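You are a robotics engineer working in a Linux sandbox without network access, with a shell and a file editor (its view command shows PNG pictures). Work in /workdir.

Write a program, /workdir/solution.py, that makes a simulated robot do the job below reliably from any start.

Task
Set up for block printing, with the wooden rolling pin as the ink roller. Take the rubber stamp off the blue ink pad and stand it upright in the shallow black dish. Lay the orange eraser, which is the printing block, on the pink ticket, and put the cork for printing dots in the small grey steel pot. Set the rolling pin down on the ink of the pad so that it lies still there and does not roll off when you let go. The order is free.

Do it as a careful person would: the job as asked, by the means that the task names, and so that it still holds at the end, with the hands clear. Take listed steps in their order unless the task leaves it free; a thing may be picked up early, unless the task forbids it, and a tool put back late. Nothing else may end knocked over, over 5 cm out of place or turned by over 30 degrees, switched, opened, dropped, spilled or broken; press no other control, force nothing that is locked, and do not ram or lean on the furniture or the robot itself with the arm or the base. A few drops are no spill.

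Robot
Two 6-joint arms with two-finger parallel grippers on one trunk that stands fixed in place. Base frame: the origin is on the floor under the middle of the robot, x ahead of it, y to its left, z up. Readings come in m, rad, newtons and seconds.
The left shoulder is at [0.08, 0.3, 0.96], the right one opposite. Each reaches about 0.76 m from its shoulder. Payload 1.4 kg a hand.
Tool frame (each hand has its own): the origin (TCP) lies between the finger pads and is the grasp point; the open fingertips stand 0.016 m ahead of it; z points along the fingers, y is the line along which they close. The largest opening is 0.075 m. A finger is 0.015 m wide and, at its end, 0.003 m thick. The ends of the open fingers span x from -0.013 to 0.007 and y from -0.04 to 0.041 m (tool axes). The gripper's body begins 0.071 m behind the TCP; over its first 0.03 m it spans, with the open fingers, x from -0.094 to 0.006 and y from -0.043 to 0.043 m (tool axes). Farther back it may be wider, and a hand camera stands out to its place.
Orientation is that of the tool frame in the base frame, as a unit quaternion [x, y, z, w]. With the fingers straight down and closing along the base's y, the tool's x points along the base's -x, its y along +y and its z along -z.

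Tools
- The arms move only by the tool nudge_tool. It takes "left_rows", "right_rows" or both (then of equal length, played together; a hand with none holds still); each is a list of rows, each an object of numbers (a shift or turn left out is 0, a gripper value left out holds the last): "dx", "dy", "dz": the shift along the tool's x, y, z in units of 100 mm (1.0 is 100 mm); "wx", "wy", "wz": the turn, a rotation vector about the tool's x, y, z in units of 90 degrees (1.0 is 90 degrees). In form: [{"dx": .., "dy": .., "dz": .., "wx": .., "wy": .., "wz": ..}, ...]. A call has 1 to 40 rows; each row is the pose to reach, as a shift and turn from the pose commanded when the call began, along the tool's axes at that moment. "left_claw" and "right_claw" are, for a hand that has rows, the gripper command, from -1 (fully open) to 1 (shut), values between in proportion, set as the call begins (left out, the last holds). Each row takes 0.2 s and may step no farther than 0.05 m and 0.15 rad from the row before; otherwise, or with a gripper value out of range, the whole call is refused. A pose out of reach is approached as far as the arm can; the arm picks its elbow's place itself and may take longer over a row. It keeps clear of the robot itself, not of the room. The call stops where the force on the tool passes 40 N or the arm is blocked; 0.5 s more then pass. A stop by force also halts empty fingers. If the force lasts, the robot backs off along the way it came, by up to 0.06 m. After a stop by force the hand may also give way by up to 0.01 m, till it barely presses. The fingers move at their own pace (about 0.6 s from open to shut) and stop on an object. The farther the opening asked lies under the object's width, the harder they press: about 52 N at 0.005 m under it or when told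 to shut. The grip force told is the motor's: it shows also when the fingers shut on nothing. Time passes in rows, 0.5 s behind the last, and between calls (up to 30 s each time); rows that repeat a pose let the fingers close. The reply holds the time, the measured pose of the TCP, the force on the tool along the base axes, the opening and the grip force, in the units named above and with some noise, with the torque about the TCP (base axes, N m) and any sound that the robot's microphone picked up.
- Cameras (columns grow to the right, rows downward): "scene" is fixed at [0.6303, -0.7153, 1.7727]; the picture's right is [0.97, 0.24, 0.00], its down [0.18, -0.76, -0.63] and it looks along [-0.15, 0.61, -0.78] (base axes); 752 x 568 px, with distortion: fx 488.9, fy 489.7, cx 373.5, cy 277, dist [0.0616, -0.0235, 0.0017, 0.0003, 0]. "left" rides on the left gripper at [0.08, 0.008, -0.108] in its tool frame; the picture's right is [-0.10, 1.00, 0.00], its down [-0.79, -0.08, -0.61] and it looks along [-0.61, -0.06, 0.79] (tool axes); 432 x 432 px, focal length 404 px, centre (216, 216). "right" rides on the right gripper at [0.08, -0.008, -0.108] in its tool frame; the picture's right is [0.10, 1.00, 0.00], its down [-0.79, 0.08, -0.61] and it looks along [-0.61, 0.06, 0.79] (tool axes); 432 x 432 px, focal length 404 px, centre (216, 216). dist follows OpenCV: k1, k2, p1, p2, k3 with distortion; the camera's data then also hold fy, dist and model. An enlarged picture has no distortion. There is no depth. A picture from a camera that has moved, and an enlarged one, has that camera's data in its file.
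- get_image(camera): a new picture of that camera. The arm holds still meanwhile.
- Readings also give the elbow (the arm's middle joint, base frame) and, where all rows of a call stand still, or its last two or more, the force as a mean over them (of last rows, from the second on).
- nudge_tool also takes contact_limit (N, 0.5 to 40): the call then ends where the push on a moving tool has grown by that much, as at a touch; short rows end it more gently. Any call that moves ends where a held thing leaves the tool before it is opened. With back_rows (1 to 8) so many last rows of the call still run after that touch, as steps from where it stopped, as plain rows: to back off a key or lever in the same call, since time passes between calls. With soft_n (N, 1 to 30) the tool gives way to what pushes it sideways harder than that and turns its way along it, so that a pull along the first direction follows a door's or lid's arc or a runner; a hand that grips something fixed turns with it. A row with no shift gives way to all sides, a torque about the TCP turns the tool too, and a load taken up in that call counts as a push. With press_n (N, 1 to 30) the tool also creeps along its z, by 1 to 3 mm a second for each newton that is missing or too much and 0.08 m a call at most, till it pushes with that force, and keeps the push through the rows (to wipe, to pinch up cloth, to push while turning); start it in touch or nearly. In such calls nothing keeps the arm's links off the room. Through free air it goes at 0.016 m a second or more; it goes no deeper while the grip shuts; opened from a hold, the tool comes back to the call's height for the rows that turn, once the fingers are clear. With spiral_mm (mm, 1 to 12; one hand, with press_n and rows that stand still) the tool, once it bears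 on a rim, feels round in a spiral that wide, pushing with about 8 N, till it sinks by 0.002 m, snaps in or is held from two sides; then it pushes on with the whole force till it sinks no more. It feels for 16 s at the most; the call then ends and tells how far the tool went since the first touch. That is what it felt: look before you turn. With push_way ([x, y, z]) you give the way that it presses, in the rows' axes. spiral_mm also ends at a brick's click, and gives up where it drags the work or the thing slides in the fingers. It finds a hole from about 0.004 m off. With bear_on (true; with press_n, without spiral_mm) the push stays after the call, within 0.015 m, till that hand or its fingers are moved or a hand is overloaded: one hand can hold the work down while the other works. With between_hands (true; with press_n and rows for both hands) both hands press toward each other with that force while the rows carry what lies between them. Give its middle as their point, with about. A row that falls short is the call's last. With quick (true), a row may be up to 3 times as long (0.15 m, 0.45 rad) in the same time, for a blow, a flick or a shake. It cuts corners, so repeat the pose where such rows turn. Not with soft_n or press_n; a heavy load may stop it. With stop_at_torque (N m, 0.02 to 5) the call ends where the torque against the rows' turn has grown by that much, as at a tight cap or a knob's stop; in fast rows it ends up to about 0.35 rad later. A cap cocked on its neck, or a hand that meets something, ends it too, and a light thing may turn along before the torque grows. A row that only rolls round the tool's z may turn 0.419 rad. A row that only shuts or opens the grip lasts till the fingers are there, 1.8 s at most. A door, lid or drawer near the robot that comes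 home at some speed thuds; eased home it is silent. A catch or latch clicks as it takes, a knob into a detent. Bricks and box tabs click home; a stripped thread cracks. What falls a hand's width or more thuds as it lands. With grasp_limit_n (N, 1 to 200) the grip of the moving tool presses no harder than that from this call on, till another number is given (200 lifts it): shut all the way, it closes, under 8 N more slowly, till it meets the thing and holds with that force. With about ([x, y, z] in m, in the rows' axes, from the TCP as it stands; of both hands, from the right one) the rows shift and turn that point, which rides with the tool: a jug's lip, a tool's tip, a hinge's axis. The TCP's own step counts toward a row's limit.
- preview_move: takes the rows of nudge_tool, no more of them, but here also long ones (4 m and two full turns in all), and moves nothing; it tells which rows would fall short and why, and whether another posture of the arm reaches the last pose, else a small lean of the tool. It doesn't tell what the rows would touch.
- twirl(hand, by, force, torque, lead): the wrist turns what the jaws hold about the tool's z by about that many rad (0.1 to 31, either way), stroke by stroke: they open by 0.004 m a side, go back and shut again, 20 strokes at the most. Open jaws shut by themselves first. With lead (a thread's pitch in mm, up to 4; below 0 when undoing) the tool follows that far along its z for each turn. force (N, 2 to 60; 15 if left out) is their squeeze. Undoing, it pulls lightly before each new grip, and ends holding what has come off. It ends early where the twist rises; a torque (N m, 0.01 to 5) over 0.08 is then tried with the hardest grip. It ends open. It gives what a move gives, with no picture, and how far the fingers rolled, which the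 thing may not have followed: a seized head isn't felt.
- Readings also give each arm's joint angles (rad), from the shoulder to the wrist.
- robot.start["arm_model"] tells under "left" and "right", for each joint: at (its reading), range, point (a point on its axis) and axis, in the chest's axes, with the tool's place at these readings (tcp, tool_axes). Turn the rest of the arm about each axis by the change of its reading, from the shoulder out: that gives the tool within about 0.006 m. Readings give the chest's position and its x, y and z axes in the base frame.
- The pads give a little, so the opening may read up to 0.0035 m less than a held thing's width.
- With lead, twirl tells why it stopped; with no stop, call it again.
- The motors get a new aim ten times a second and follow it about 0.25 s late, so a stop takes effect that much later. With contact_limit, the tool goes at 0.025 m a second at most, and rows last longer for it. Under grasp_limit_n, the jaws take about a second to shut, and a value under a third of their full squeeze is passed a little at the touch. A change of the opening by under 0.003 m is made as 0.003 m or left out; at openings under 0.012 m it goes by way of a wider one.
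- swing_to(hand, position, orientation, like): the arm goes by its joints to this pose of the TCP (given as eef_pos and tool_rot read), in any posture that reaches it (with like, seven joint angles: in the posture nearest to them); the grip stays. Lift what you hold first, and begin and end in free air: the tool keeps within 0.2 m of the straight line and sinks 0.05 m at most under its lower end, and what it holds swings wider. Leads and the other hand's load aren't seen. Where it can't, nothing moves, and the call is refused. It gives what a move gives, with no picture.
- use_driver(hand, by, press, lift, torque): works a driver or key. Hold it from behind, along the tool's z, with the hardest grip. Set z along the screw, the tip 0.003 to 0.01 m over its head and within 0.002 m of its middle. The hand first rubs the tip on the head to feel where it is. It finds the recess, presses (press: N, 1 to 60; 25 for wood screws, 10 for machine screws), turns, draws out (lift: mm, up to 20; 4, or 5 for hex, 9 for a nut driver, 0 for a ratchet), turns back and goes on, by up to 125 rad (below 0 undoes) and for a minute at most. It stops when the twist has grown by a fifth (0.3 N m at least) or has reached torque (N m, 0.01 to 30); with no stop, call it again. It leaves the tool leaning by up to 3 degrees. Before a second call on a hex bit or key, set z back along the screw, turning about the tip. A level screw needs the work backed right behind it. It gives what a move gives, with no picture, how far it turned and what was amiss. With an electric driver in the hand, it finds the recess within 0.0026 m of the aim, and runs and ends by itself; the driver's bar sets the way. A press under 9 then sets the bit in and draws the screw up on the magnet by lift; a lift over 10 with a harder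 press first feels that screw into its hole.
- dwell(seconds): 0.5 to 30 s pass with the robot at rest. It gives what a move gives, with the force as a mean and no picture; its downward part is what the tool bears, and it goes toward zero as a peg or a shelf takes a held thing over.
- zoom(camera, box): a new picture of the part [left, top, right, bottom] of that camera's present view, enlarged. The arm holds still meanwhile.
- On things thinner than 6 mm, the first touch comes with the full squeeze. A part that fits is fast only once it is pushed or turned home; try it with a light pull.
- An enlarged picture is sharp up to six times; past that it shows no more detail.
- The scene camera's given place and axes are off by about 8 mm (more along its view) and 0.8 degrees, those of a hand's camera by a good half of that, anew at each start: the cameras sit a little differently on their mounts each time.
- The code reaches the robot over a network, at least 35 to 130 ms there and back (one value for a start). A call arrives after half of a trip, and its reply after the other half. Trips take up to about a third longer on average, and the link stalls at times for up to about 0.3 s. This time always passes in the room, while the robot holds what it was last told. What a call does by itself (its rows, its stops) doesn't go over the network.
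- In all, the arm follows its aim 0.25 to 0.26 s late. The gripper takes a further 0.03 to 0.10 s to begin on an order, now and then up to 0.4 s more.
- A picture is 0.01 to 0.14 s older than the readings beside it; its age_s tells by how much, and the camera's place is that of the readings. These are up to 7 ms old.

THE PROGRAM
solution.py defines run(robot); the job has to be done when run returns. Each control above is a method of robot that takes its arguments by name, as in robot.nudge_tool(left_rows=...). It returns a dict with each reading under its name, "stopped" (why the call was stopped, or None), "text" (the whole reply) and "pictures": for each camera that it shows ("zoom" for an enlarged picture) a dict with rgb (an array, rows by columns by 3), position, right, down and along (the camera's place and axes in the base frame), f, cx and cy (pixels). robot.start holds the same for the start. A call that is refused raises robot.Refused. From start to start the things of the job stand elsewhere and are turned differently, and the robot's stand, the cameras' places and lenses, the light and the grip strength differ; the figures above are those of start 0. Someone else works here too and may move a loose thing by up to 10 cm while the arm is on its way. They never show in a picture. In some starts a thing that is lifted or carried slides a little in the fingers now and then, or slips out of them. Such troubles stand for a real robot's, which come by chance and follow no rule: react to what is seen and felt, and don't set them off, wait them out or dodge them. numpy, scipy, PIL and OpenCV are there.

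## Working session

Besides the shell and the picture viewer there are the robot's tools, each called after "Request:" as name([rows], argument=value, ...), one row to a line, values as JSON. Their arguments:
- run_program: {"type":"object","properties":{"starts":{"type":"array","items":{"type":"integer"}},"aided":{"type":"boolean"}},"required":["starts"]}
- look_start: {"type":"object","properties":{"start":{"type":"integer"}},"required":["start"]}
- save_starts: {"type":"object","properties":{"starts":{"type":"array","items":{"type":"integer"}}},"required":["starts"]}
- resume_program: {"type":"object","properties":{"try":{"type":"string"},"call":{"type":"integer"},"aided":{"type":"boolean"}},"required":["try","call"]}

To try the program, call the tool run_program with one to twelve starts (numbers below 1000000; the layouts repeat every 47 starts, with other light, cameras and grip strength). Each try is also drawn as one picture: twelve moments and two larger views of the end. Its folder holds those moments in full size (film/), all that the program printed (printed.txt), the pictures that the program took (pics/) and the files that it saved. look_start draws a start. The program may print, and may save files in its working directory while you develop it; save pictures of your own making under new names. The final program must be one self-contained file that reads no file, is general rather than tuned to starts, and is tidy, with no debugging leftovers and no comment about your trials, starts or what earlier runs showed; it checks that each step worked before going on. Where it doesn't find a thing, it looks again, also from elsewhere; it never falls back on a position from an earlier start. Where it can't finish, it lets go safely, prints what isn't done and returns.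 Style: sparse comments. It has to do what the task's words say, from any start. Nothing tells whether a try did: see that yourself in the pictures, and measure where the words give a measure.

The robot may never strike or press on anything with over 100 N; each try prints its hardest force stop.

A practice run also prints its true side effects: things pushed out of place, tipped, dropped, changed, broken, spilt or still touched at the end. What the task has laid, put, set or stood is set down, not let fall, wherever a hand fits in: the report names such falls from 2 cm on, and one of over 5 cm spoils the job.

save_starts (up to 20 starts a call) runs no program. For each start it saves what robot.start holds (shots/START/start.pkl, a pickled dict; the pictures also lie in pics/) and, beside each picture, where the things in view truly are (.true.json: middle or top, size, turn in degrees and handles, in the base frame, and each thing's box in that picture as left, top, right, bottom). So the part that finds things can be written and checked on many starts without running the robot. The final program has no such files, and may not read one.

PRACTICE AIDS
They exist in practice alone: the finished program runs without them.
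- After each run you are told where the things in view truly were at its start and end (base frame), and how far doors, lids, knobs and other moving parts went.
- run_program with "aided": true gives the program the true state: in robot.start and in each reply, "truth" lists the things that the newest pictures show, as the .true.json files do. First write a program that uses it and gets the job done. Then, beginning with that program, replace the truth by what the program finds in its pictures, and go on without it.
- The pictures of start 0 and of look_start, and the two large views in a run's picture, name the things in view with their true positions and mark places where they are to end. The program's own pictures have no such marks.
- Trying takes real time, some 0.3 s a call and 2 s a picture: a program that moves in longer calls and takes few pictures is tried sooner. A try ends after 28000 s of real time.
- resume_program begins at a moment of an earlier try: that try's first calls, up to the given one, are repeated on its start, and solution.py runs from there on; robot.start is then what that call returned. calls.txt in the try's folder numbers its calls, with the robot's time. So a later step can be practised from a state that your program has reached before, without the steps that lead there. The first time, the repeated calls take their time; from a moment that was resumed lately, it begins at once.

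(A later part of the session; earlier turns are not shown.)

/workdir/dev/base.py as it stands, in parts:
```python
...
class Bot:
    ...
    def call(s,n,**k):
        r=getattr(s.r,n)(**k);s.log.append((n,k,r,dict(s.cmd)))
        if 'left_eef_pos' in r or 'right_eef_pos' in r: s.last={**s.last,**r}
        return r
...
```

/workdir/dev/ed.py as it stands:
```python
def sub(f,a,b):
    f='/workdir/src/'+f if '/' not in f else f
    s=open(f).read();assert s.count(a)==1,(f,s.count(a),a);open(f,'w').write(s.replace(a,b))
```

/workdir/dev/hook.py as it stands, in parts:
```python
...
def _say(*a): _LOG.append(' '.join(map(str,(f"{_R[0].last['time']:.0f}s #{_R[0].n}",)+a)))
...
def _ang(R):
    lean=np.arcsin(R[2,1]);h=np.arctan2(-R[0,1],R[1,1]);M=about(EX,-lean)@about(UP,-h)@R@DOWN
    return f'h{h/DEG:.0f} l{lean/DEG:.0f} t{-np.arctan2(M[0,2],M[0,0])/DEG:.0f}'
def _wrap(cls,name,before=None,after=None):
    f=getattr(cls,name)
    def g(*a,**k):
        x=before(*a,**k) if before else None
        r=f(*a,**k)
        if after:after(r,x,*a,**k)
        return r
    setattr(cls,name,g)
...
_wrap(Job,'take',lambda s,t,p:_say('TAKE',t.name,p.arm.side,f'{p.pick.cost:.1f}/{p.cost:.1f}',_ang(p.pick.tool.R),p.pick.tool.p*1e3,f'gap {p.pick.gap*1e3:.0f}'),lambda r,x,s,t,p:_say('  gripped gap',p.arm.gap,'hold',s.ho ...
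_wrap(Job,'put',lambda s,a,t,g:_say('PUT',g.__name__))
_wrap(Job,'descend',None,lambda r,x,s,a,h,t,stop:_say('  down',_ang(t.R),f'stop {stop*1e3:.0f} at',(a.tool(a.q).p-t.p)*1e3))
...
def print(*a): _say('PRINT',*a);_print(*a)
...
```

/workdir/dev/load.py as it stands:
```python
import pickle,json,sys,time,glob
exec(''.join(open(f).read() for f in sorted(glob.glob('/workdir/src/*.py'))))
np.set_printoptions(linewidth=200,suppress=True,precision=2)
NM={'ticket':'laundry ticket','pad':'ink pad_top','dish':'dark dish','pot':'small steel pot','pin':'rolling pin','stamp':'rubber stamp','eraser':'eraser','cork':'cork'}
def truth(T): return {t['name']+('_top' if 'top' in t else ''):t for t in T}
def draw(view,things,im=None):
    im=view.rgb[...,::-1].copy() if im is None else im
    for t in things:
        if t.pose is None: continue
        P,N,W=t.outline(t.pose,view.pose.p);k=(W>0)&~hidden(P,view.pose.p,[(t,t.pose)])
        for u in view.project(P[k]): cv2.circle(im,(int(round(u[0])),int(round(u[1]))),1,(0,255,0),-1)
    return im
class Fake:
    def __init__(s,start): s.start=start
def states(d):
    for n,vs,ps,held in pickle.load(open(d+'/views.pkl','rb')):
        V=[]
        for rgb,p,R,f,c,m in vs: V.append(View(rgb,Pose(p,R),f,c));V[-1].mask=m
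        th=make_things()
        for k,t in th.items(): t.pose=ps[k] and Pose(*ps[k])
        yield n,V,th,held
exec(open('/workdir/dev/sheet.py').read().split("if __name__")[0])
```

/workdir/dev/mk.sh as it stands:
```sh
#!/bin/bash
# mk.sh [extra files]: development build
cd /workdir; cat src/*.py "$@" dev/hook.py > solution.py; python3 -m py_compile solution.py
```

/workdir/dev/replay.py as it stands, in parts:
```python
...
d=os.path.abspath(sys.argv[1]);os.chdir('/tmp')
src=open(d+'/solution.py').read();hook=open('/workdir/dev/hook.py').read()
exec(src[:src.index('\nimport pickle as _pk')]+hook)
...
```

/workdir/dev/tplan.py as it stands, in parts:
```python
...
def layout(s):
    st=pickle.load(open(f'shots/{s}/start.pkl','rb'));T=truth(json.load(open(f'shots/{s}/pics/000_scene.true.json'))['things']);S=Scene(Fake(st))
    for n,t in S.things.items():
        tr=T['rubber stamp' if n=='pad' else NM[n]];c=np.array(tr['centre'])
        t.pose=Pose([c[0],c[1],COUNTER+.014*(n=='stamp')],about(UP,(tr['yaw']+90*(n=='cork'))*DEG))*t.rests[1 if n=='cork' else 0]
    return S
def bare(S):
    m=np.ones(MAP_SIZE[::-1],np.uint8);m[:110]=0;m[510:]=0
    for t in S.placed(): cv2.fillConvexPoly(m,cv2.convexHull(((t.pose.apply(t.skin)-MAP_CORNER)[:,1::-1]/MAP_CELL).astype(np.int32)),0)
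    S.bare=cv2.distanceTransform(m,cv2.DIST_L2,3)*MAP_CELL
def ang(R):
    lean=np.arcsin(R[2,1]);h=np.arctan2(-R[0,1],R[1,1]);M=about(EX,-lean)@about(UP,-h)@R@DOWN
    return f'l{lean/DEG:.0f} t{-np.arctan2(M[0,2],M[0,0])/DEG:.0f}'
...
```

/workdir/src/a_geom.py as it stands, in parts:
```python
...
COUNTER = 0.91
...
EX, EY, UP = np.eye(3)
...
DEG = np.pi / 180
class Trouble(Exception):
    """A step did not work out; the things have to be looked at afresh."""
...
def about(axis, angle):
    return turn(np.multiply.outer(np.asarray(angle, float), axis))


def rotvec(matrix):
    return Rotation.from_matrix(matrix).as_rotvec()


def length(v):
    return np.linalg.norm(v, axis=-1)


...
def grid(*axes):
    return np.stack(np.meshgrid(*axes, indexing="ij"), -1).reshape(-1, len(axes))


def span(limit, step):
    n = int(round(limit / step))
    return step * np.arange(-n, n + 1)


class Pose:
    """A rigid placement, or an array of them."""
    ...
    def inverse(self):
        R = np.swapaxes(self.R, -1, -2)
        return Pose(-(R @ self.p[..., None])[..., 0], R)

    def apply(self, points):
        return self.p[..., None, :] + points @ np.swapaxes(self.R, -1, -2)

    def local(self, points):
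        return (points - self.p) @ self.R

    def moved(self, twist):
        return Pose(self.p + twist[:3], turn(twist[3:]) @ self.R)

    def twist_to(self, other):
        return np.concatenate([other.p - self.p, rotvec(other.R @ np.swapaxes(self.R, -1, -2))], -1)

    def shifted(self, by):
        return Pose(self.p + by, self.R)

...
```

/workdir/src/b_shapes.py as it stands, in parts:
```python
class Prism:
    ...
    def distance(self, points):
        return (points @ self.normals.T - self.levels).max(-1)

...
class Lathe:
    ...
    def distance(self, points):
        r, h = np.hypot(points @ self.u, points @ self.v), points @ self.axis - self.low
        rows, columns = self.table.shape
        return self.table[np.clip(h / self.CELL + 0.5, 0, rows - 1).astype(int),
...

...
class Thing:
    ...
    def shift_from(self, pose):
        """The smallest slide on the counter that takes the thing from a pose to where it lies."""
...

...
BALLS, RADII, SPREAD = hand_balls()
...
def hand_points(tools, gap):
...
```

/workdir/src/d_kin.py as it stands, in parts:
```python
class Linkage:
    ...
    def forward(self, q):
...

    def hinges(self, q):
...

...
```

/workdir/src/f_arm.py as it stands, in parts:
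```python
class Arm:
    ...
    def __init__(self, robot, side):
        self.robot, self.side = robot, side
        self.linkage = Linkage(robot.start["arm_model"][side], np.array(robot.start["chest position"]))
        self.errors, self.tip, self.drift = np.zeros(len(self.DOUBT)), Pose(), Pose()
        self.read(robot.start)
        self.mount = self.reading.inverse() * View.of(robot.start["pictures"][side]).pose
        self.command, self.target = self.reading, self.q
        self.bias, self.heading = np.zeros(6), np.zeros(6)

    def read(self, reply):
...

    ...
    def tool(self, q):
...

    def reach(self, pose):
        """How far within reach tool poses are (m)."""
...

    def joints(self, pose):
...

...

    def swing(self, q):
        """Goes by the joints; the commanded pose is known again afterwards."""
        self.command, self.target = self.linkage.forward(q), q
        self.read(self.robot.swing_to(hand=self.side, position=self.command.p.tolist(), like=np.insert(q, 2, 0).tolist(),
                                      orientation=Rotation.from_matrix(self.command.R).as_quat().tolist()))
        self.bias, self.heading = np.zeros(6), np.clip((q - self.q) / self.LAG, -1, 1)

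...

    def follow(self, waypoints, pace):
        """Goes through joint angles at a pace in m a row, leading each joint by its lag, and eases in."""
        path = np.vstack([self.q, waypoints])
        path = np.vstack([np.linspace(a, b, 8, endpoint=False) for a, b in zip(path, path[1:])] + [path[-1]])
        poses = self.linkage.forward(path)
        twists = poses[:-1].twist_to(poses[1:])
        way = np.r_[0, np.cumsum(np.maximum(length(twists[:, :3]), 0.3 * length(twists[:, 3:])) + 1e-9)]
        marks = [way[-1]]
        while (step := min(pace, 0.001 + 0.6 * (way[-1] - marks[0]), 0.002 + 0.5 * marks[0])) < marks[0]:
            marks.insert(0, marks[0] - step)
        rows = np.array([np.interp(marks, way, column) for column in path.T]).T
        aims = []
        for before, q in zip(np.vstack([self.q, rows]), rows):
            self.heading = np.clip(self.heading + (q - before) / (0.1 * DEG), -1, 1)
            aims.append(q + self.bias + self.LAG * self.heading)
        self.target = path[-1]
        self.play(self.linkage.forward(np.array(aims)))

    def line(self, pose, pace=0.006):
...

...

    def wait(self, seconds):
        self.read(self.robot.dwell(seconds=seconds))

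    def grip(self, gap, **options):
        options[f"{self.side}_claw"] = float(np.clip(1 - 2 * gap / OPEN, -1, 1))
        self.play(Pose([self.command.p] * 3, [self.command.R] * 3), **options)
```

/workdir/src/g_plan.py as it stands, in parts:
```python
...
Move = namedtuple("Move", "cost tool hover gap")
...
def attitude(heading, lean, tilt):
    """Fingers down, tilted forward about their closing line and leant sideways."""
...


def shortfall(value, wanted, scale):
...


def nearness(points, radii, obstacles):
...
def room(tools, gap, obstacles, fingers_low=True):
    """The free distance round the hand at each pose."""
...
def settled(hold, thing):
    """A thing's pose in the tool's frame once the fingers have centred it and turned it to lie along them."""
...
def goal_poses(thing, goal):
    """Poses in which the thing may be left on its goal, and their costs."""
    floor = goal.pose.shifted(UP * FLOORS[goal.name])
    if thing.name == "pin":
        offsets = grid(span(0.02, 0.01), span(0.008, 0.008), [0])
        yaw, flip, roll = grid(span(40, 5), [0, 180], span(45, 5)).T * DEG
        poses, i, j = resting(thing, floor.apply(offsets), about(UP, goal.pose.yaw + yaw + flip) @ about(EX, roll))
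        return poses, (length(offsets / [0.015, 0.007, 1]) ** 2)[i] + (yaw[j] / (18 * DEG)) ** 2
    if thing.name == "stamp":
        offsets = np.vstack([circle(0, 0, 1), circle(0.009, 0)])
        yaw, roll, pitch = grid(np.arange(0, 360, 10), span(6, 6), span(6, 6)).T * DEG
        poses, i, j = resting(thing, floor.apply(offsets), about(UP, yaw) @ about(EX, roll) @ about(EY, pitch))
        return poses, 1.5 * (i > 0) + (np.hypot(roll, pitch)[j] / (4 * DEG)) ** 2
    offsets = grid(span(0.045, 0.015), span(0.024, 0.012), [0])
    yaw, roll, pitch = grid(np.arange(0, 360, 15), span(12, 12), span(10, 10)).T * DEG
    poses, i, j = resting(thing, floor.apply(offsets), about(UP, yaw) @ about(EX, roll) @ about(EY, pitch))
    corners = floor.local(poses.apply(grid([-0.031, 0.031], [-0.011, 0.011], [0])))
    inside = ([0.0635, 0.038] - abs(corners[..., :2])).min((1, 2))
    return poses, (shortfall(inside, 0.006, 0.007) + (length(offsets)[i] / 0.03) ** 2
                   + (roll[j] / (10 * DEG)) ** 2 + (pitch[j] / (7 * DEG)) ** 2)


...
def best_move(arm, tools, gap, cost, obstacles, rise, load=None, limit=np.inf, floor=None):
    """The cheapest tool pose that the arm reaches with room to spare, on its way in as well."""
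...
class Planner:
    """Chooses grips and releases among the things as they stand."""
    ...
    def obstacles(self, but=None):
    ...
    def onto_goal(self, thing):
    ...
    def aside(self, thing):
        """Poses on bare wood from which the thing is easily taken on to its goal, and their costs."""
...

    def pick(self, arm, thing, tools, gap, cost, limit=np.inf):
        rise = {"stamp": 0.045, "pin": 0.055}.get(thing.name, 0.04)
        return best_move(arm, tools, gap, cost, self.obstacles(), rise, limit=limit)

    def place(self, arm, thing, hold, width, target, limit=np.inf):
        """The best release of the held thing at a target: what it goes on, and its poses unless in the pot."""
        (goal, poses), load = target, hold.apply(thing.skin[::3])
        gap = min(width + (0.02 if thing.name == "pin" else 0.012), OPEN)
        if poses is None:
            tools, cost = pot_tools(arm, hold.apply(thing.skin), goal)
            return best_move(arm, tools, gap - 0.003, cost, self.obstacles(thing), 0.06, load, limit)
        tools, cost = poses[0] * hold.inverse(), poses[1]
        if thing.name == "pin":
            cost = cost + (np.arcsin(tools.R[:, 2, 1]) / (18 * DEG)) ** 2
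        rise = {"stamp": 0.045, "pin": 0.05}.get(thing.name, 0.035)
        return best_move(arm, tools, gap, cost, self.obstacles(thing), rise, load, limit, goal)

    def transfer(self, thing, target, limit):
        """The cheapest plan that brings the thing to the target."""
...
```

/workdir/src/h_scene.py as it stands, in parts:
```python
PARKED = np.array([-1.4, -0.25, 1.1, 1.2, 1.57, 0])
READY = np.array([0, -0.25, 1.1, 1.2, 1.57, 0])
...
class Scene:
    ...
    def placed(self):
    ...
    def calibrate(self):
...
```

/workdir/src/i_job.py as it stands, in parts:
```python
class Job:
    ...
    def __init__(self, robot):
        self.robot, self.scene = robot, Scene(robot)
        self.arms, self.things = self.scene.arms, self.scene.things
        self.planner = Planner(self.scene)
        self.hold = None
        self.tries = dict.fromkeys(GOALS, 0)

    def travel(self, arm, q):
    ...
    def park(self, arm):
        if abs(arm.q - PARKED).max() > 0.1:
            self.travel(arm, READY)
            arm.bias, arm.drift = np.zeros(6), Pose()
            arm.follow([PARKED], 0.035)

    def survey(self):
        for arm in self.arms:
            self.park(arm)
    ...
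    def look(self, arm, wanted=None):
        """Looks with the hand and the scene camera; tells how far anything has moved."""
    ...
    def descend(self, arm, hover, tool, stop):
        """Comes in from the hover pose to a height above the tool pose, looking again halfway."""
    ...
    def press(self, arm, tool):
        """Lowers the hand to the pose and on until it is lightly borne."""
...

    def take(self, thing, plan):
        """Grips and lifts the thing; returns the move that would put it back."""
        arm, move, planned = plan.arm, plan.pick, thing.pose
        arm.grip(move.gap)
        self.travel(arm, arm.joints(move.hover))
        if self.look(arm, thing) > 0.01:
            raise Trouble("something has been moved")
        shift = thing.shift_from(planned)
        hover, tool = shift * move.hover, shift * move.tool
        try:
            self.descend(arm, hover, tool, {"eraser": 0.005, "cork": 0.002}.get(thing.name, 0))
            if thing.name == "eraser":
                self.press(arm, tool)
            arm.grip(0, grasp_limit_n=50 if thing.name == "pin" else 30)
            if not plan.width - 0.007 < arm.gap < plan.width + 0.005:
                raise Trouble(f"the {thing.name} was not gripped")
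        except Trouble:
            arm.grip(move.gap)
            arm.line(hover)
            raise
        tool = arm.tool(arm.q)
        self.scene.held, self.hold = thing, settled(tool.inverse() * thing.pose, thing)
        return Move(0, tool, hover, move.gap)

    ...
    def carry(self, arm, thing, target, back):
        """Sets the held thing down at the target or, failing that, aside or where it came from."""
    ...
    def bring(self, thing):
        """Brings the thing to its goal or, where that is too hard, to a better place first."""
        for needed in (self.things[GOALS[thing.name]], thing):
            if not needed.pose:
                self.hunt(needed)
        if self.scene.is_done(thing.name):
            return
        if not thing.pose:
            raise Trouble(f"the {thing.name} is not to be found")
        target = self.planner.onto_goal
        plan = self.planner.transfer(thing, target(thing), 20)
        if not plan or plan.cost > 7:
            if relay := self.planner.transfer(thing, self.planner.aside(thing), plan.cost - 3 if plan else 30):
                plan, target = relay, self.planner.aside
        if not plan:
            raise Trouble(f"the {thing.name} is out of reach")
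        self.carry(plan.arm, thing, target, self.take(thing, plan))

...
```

```bash
cd /workdir && cp -r src src_v013 && python3 - <<'E'
exec(open('dev/ed.py').read())
s=open('src/f_arm.py').read()
a=s.index('    def swing(self, q):');b=s.index('    def follow(self')
s=s[:a]+'''    def call(self, control, **arguments):
        try:
            reply = control(**arguments)
        except self.robot.Refused as refusal:
            raise Trouble(f"the {self.side} arm could not move: {refusal}")
        self.read(reply)
        if reply["stopped"]:
            self.command, self.target, self.astray = self.reading, self.q, True
            raise Trouble(f"the {self.side} arm was {reply['stopped']}")

    def swing(self, q):
        """Goes by the joints, after which the commanded pose is known exactly."""
        pose = self.linkage.forward(q)
        self.call(self.robot.swing_to, hand=self.side, position=pose.p.tolist(), like=np.insert(q, 2, 0).tolist(),
                  orientation=Rotation.from_matrix(pose.R).as_quat().tolist())
        self.command, self.target, self.astray = pose, q, False
        self.heading = np.clip((q - self.q) / self.LAG, -1, 1)

    def play(self, poses, **options):
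        path = [self.command]
        for pose in poses:
            twist = path[-1].twist_to(pose)
            count = int(max(length(twist[:3]) / 0.045, length(twist[3:]) / 0.14)) + 1
            path += [path[-1].moved(twist * (k + 1) / count) for k in range(count)]
        for first in range(1, len(path), 24):
            part = path[first:first + 24]
            steps = [self.command.inverse() * pose for pose in part]
            rows = [dict(zip(("dx", "dy", "dz", "wx", "wy", "wz"), np.r_[s.p / 0.1, rotvec(s.R) / (90 * DEG)].tolist()))
                    for s in steps]
            self.call(self.robot.nudge_tool, **{f"{self.side}_rows": rows}, **options)
            self.command = part[-1]

'''+s[b:]
open('src/f_arm.py','w').write(s)
sub('f_arm.py','''        self.command, self.target = self.reading, self.q
        self.bias, self.heading''','''        self.command, self.target, self.astray = self.reading, self.q, True
        self.bias, self.heading''')
sub('f_arm.py','''    def wait(self, seconds):
        self.read(self.robot.dwell(seconds=seconds))
''','''    def unload(self, bias):
        """Hands a load over to its support by easing back to the bias of the empty hand."""
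        aims = np.linspace(self.target + self.bias, self.q + bias, 8) + self.LAG * self.heading
        self.bias = bias
        self.play(self.linkage.forward(aims))

    def wait(self, seconds):
        self.read(self.robot.dwell(seconds=seconds))
''')
sub('f_arm.py','''self.play(Pose([self.command.p] * 3, [self.command.R] * 3), **options)''','''self.play([self.command] * 3, **options)''')
sub('g_plan.py','''rise = {"stamp": 0.045, "pin": 0.05}.get(thing.name, 0.035)''','''rise = 0.045 if thing.name == "stamp" else 0.035''')
sub('i_job.py','''        if abs(arm.q - PARKED).max() > 0.1:
            self.travel(arm, READY)
            arm.bias, arm.drift = np.zeros(6), Pose()
            arm.follow([PARKED], 0.035)
''','''        if abs(arm.q - PARKED).max() > 0.1:
            self.travel(arm, READY)
            arm.bias, arm.drift = np.zeros(6), Pose()
            arm.follow([PARKED], 0.035)
        if arm.astray:
            arm.swing(PARKED)
''')
sub('i_job.py','''        self.hold = None
''','''        self.hold = self.empty_bias = None
''')
sub('i_job.py','''        tool = arm.tool(arm.q)
        self.scene.held, self.hold = thing, settled(tool.inverse() * thing.pose, thing)
        return Move(0, tool, hover, move.gap)''','''        tool = arm.tool(arm.q)
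        self.scene.held, self.hold, self.empty_bias = thing, settled(tool.inverse() * thing.pose, thing), arm.bias
        return Move(0, tool, tool.shifted(0.6 * (move.hover.p - move.tool.p)), move.gap)''')
sub('i_job.py','''        if thing.name == "pin":
            arm.grip(arm.gap + 0.006)''','''        if thing.name == "pin":
            arm.unload(self.empty_bias)
            arm.grip(arm.gap + 0.006)''')
E
grep -n "astray" src/*.py | head -20
cat > dev/tlink.py <<'E'
exec(open('dev/tplan.py').read().split("if __name__")[0])
def linkfree(arm,tool,obs):
    h=arm.linkage.hinges(arm.joints(tool))[0];out=[]
    for a,b in ((1,2),(2,3),(3,4)):
        p=np.linspace(h[a],h[b],20);p=p[p[:,0]>.33]
        out.append(min([t.distance(p).min() if t.name!='pin' else t.distance(p).min() for t in obs]+[(p[:,2]-COUNTER).min()]) if len(p) else 1)
    return np.array(out)*1e3,(h[2:5,2]-COUNTER)*1e3
for s in map(int,sys.argv[1:]):
    S=layout(s);P=Planner(S);S.things['stamp'].pose=Pose(S.things['dish'].pose.p+UP*.007);t=S.things['eraser'];bare(S)
    tg=P.onto_goal(t);b=P.transfer(t,tg,20) or P.transfer(t,P.aside(t),30)
    if b: print(s,b.arm.side,ang(b.pick.tool.R),*linkfree(b.arm,b.pick.tool,P.obstacles()))
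E
python3 dev/tlink.py 0 4 11 13 44 35 42
```

```text
src/f_arm.py:15:        self.command, self.target, self.astray = self.reading, self.q, True
src/f_arm.py:90:            self.command, self.target, self.astray = self.reading, self.q, True
src/f_arm.py:98:        self.command, self.target, self.astray = pose, q, False
src/i_job.py:23:        if arm.astray:
0 right l13 t50 [1000.    59.5   59.5] [174.8  204.81 187.45]
4 left l-16 t50 [1000.     59.52   75.21] [161.45 201.55 186.38]
11 left l11 t50 [1000.    59.5   59.5] [158.93 204.07 187.78]
13 right l3 t50 [1000.    59.5   59.5] [163.18 207.22 187.04]
44 left l11 t50 [1000.     66.64   82.85] [174.55 207.93 188.69]
35 right l-13 t42 [1000.    59.5   59.5] [174.04 222.28 196.27]
42 right l13 t50 [1000.    59.5   59.5] [176.26 209.55 184.94]
```

```bash
cd /workdir && python3 - <<'E'
exec(open('dev/ed.py').read())
sub('g_plan.py','''    def pick(self, arm, thing, tools''','''    def drag(self, thing):
        """The best way to draw a far thing nearer under the shut fingertips: arm, move, and shift."""
        skin, others = thing.pose.apply(thing.skin), [other for other in self.scene.placed() if other is not thing]
        angle, distance = grid(np.arange(0, 360, 15) * DEG, np.arange(0.03, 0.11, 0.015)).T
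        shifts = distance[:, None] * about(UP, angle)[..., 0]
        stages = np.linspace(0.2, 1, 8)[:, None, None] * shifts
        free = nearness(skin[::3] + stages[:, :, None], 0, others)
        far = np.min([length((thing.pose.p + shifts - arm.linkage.points[0])[:, :2]) for arm in self.arms], 0)
        worth = shortfall(0.58, 1.16 - far, 0.04) + shortfall(free[-1], 0.04, 0.015) + 100 * (free.min(0) < 0.005)
        along, heading, lean, tilt = grid(span(0.6, 0.3), np.arange(0, 360, 15), span(65, 5), span(50, 10)).T
        R = attitude(heading * DEG, lean * DEG, tilt * DEG)
        tips = hand_points(Pose(R=R), 0)[:, :4] - np.outer(RADII[:4], UP)
        spots = thing.pose.apply(np.outer(along * thing.radius, EX)) * [1, 1, 0] + UP * skin[:, 2].max()
        tools = Pose(spots - tips[np.arange(len(R)), tips[..., 2].argmin(1)], R)
        cost = (along / 0.4) ** 2 + (np.arccos(-R[:, 2, 2]) / (40 * DEG)) ** 2
        for i in np.argsort(worth)[:12]:
            moves = []
            for arm in self.arms:
                able = np.flatnonzero((arm.reach(tools) > 0.003) & (arm.reach(tools.shifted(shifts[i])) > 0.003))
                if len(able) and worth[i] < 100:
                    clear = room(tools[able].shifted(stages[:, i, None]), 0, self.obstacles(thing)).min(0)
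                    total = cost[able] + shortfall(clear, 0.009, 0.0025)
                    if move := best_move(arm, tools[able], 0, total, self.obstacles(thing), 0.03, limit=40):
                        moves.append((arm, move, shifts[i]))
            if moves:
                return min(moves, key=lambda item: item[1].cost)
        raise Trouble(f"the {thing.name} is out of reach")

    def pick(self, arm, thing, tools''')
sub('i_job.py','''    def take(self, thing, plan):
        """Grips and lifts the thing; returns the move that would put it back."""
        arm, move, planned = plan.arm, plan.pick, thing.pose
        arm.grip(move.gap)
        self.travel(arm, arm.joints(move.hover))
        if self.look(arm, thing) > 0.01:
            raise Trouble("something has been moved")
        shift = thing.shift_from(planned)
        hover, tool = shift * move.hover, shift * move.tool
        try:''','''    def approach(self, arm, thing, move):
        """Brings the hand over the thing; returns the hover and tool poses, corrected by sight."""
        planned = thing.pose
        arm.grip(move.gap)
        self.travel(arm, arm.joints(move.hover))
        if self.look(arm, thing) > 0.01:
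            raise Trouble("something has been moved")
        shift = thing.shift_from(planned)
        return shift * move.hover, shift * move.tool

    def draw_near(self, thing):
        arm, move, shift = self.planner.drag(thing)
        hover, tool = self.approach(arm, thing, move)
        self.descend(arm, hover, tool, 0.005)
        self.press(arm, tool)
        arm.bias = arm.bias + arm.joints(arm.tool(arm.q).shifted(-UP * 0.008)) - arm.q
        arm.line(arm.tool(arm.q).shifted(shift), 0.004)
        arm.line(arm.tool(arm.q).shifted(UP * 0.04), 0.004)

    def take(self, thing, plan):
        """Grips the thing; returns the move that would put it back."""
        arm, move = plan.arm, plan.pick
        hover, tool = self.approach(arm, thing, move)
        try:''')
sub('i_job.py','''        if not plan:
            raise Trouble(f"the {thing.name} is out of reach")
        self.carry(plan.arm, thing, target, self.take(thing, plan))''','''        if plan:
            self.carry(plan.arm, thing, target, self.take(thing, plan))
        elif thing.name in ("eraser", "cork"):
            self.draw_near(thing)
        else:
            raise Trouble(f"the {thing.name} is out of reach")''')
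sub('i_job.py','''            arm.follow([PARKED], 0.035)
            arm.swing(PARKED)
        self.scene.calibrate()''','''            arm.follow([PARKED], 0.035)
            arm.swing(PARKED)
        self.scene.calibrate()''')
sub('dev/hook.py',"_wrap(Job,'put',","_wrap(Planner,'drag',None,lambda r,x,s,t:_say('DRAG',t.name,r[0].side,f'{r[1].cost:.1f}',_ang(r[1].tool.R),r[1].tool.p*1e3,r[2]*1e3))\n_wrap(Arm,'unload',lambda a,b:a.tool(a.q).p,lambda r,x,a,b:_say('  unload shift',(a.tool(a.q).p-x)*1e3))\n_wrap(Job,'put',")
E
cat > dev/tdrag.py <<'E'
exec(open('dev/tplan.py').read().split("if __name__")[0])
for s in map(int,sys.argv[1:]):
    S=layout(s);P=Planner(S);S.things['stamp'].pose=Pose(S.things['dish'].pose.p+UP*.007);S.things['cork'].pose=None;t=S.things['eraser'];bare(S);t0=time.time()
    try:a,m,sh=P.drag(t);print(s,a.side,m.cost,ang(m.tool.R),np.arccos(-m.tool.R[2,2])/DEG,t.pose.local(m.tool.apply(UP[None]*.015))*1e3,sh*1e3,a.joints(m.tool)/DEG,time.time()-t0)
    except Trouble as e:print(s,e,time.time()-t0)
E
python3 dev/tdrag.py 26 45 4 0
```

```text
26 right 2.308564457202292 l-60 t10 60.50129576889633 [[-5.06  1.42  8.6 ]] [45.  0.  0.] [ 27.66  54.67  62.46   2.38  91.01 -83.72] 0.32239341735839844
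45 right 3.2361528481627446 l65 t10 65.40523340727705 [[-8.11 -4.89  8.59]] [30.  0.  0.] [15.53 61.5  54.13 -0.99 86.85 83.92] 0.13700342178344727
4 left 1.745136500091956 l-50 t-20 52.84144585594843 [[ 0.44 -4.76  9.1 ]] [30.  0.  0.] [  8.18  55.9   56.62  14.66  88.22 104.65] 0.20129179954528809
0 right 1.4616118902717672 l-45 t-20 48.358856732090224 [[-4.18  2.29  9.12]] [30.  0.  0.] [  26.83   56.05   52.96   22.99   96.76 -102.83] 0.3958146572113037<string>:1148: RuntimeWarning: invalid value encountered in arccos
```

```bash
cd /workdir && python3 - <<'E'
exec(open('dev/ed.py').read())
sub('g_plan.py','shortfall(0.58, 1.16 - far, 0.04)','shortfall(0.59, far, 0.04)')
sub('g_plan.py','(np.arccos(-R[:, 2, 2]) / (40 * DEG)) ** 2\n        for i','4 * (1 + R[:, 2, 2])\n        for i')
E
python3 dev/tdrag.py 26 45 4 0; dev/mk.sh
```

```text
26 left 1.9446949245582554 l-55 t-20 57.38539285169341 [[ 2.91 -3.82  9.06]] [-90.93  52.5    0.  ] [19.53 68.16 36.13 19.88 73.73 92.7 ] 0.6341805458068848
45 right 2.0506725557752663 l-60 t10 60.50129576889633 [[-0.76  5.2   8.6 ]] [-105.    0.    0.] [ 23.05  66.83  39.15  13.57  86.99 -85.99] 0.23747968673706055
4 left 1.214657883402835 l-45 t-10 45.86397053617525 [[ 1.23 -4.82  8.52]] [-52.5   90.93   0.  ] [ 10.94  62.15  38.41  34.2   98.54 108.22] 0.2714560031890869
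0 right 1.1206147584281831 l-40 t-20 43.95820700261777 [[-4.26  2.14  9.14]] [-101.42   27.18    0.  ] [  27.16   61.53   39.5    35.61   98.07 -103.71] 0.5908985137939453
```

Request:
run_program(starts=[73,92], aided=true)

```text
start 73: the program ran to its end; ended at 443 s after 237 calls; force stops 0; side effects: none; picture: runs/014_start73/film.png
truly, at the start (base frame, m): rubber stamp middle [0.589, -0.14, 0.963], turned -90.0 degrees; dark dish middle [0.668, -0.316, 0.926], turned -173.0 degrees; eraser middle [0.703, -0.022, 0.916], turned -59.0 degrees; laundry ticket middle [0.641, 0.232, 0.911], turned 1.0 degrees; cork middle [0.587, -0.03, 0.921], turned 147.0 degrees; small steel pot middle [0.445, 0.164, 0.943], turned -34.0 degrees; rolling pin middle [0.5, -0.14, 0.938], turned -90.0 degrees; ink pad top [0.589, -0.14, 0.924], turned -90.0 degrees; ink pad middle [0.625, -0.14, 0.918], turned -90.0 degrees; cupboard door middle [0.427, -0.095, 0.51], turned to 0.0 degrees (shut 0.0, open 94.0)
truly, at the end (base frame, m): rubber stamp middle [0.677, -0.317, 0.953], turned -71.0 degrees; dark dish middle [0.67, -0.316, 0.926], turned -173.0 degrees; eraser middle [0.646, 0.234, 0.918], turned -31.0 degrees; laundry ticket middle [0.643, 0.232, 0.911], turned 1.0 degrees; small steel pot middle [0.445, 0.164, 0.943], turned -34.0 degrees; rolling pin middle [0.585, -0.142, 0.954], turned -96.0 degrees
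truly, parts that move: cupboard door turns from 0 (shut) to 94 (open) degrees: 0 at the start, 0 to 0 on the way, 0 at the end
real 448 cpu 43 sim 442.6 calls 237

start 92: the program ran to its end; ended at 490 s after 265 calls; force stops 0; side effects: none; picture: runs/014_start92/film.png
truly, at the start (base frame, m): rubber stamp middle [0.514, -0.159, 0.963], turned -90.0 degrees; dark dish middle [0.572, -0.311, 0.926], turned -2.0 degrees; eraser middle [0.753, -0.048, 0.916], turned 7.0 degrees; laundry ticket middle [0.636, 0.238, 0.911], turned -86.0 degrees; cork middle [0.561, -0.022, 0.921], turned 73.0 degrees; small steel pot middle [0.479, 0.256, 0.943], turned 177.0 degrees; rolling pin middle [0.41, -0.215, 0.938], turned 94.0 degrees; ink pad top [0.514, -0.159, 0.924], turned -90.0 degrees; ink pad middle [0.55, -0.159, 0.918], turned -90.0 degrees
truly, at the end (base frame, m): rubber stamp middle [0.577, -0.31, 0.953], turned -104.0 degrees; dark dish middle [0.572, -0.311, 0.926], turned -2.0 degrees; eraser middle [0.638, 0.239, 0.918], turned 30.0 degrees; laundry ticket middle [0.636, 0.238, 0.911], turned -86.0 degrees; small steel pot middle [0.479, 0.256, 0.943], turned 177.0 degrees; rolling pin middle [0.513, -0.16, 0.954], turned 70.0 degrees
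truly, parts that move: cupboard door turns from 0 (shut) to 94 (open) degrees: 0 at the start, 0 to 0 on the way, 0 at the end
real 508 cpu 48 sim 489.3 calls 265
```

```bash
cd /workdir && for s in 73 92; do grep -A22 DRAG runs/014_start$s/trace.txt | grep -v "reg " | cut -c1-150; grep -B2 -A3 unload runs/014_start$s/trace.txt | cut -c1-120; done
```

```text
257s #127 DRAG eraser left 2.9 h75 l-55 t-20 [693.4 -10.  933.1] [-90.9  52.5   0. ]
262s #128   grip 0 -> 0.0 shift [-0.1  0.7 -1.7]
273s #133   see tic 0.94/0.2 pad 0.81/0.8 dis 0.67/0.7 pot 0.73/0.6 pin 0.62/1.0 sta 0.59/1.0 era 0.71/1.8>0.72 moved 1 
278s #138   see pad 0.81/0.9 dis 0.65/0.8 pot 0.76/0.4 pin 0.61/1.0 sta 0.62/1.0 era 0.70/1.5 moved 0 
283s #141   down h74 l-55 t-20 stop 5 at [-7.1  2.3  4.3]
285s #142   pressed at [ 0.3 -0.3  2. ] aim -2 F [-6.9, 2.6, 0.5]
304s #151   see tic 0.91/1.0>0.91 pad 0.81/0.8>0.80 dis 0.61/1.0>0.62 pot 0.74/0.7>0.74 pin 0.64/1.0>0.62 sta 0.68/1.0>0.68 era 0.08/1.0>0.79 moved 0 
304s #151 TAKE eraser left 1.2/1.2 h-55 l0 t47 [619.3  31.8 925.6] gap 44
308s #152   grip 44 -> 44.4 shift [-1.   0.4 -0. ]
318s #156   see tic 0.94/0.2 pad 0.81/0.8 dis 0.67/0.5 pot 0.67/0.7 pin 0.60/1.0 sta 0.47/0.5 era 0.58/1.9>0.62 moved 4 
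326s #163   see tic 0.96/0.3 pad 0.81/0.8 dis 0.67/0.5 pot 0.71/0.7 pin 0.60/1.0 sta 0.62/0.5 era 0.49/1.7>0.51 moved 0 
332s #167   down h-53 l0 t47 stop 5 at [-1.   1.2  1.5]
334s #169   pressed at [-1.4  0.2  0.5] aim -5 F [3.9, -0.8, 4.8]
336s #170   grip 0 -> 21.1 shift [ 0.7 -1.  -0. ]
336s #170   gripped gap 0.0211 hold [ 2.7  0.  12.1]
340s #172 PUT onto_goal
346s #176   see era 0.49/0.8>0.51 tic 0.73/1.5>0.77 pad 0.78/0.7 pot 0.69/0.7 pin 0.70/0.5 moved 1 
417s #223   down h-95 l14 t-20 stop 7 at [-2.8 -0.1  7.8]
419s #224   pressed at [-0.4 -0.3  3.2] aim -2 F [9.8, 0.6, -1.5]
421s #225   unload shift [-0.8 -0.6 -6.5]
422s #226   grip 62 -> 61.800000000000004 shift [0.4 0.1 0.1]
426s #228   grip 75 -> 74.7 shift [0.8 0.7 2.8]
443s #237   see tic 0.90/1.0>0.92 pad 0.79/0.6>0.75 dis 0.61/1.0>0.60 pot 0.73/0.7>0.73 pin 0.61/1.0>0.60 sta 0.67/1.0>0
250s #127 DRAG eraser right 1.7 h-90 l55 t-0 [732.1 -60.3 932.7] [-105.    0.    0.]
255s #128   grip 0 -> 0.0 shift [-1.5  0.8 -0.9]
266s #132   see tic 0.94/0.3 pad 0.75/1.0 dis 0.64/1.0 pin 0.92/0.2 sta 0.65/0.8 era 0.65/2.0>0.65 moved 0 
270s #136   see tic 0.96/0.2 pad 0.73/1.0 dis 0.63/1.0 pin 0.86/0.1 sta 0.70/0.8 era 0.56/1.8>0.56 moved 1 
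273s #138   down h-90 l55 t-0 stop 5 at [-7.6 -0.1  3.9]
275s #139   pressed at [0.6 0.8 1.1] aim -2 F [-10.2, -4.5, 0.1]
295s #148   see tic 0.95/1.0>0.95 pad 0.80/1.0>0.80 dis 0.65/1.0>0.65 pot 0.69/1.0>0.72 pin 0.70/1.0>0.70 sta 0.67/0.8>0.66 era 0.07/1.0>0.81 moved 0 
295s #148 TAKE eraser right 1.1/1.9 h3 l0 t48 [649.1 -58.9 925.6] gap 42
299s #149   grip 42 -> 42.1 shift [-0.8 -0.   0.4]
310s #153   see tic 0.96/0.2 pad 0.75/1.0 dis 0.66/1.0 pin 0.67/0.7 sta 0.65/0.8 era 0.71/1.8>0.75 moved 3 
314s #157   see tic 0.95/0.2 pad 0.74/1.1 dis 0.66/1.0 pin 0.66/0.7 sta 0.69/0.8 era 0.46/1.7>0.46 moved 0 
321s #162   down h3 l0 t48 stop 5 at [-3.8 -1.6  4.8]
322s #163   pressed at [ 0.5 -0.   2.1] aim -2 F [3.3, 1.1, 2.6]
324s #164   grip 0 -> 21.1 shift [ 0.4  0.3 -0.6]
324s #164   gripped gap 0.0211 hold [ 3.9 -0.  12.2]
328s #166 PUT aside
332s #169   see era 0.44/0.7>0.33 tic 0.95/1.0 pad 0.74/1.0 dis 0.70/0.4 pot 0.80/0.3 pin 0.77/0.6 sta 0.87/0.1 moved 0 
464s #251   down h69 l0 t15 stop 7 at [-2.3 -3.8  6.9]
467s #253   pressed at [ 0.3 -0.6  0.2] aim -5 F [6.6, 1.5, 0.6]
469s #254   unload shift [-0.4 -0.5 -1.1]
470s #255   grip 61 -> 61.199999999999996 shift [-0.2  0.   0.1]
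474s #257   grip 75 -> 75.0 shift [0.1 0.1 0.6]
489s #265   see tic 0.95/1.0>0.94 pad 0.75/0.8>0.59 dis 0.64/1.0>0.66 pot 0.69/1.0>0.72 pin 0.69/1.0>0.70 sta 0.66/0.8>0
```

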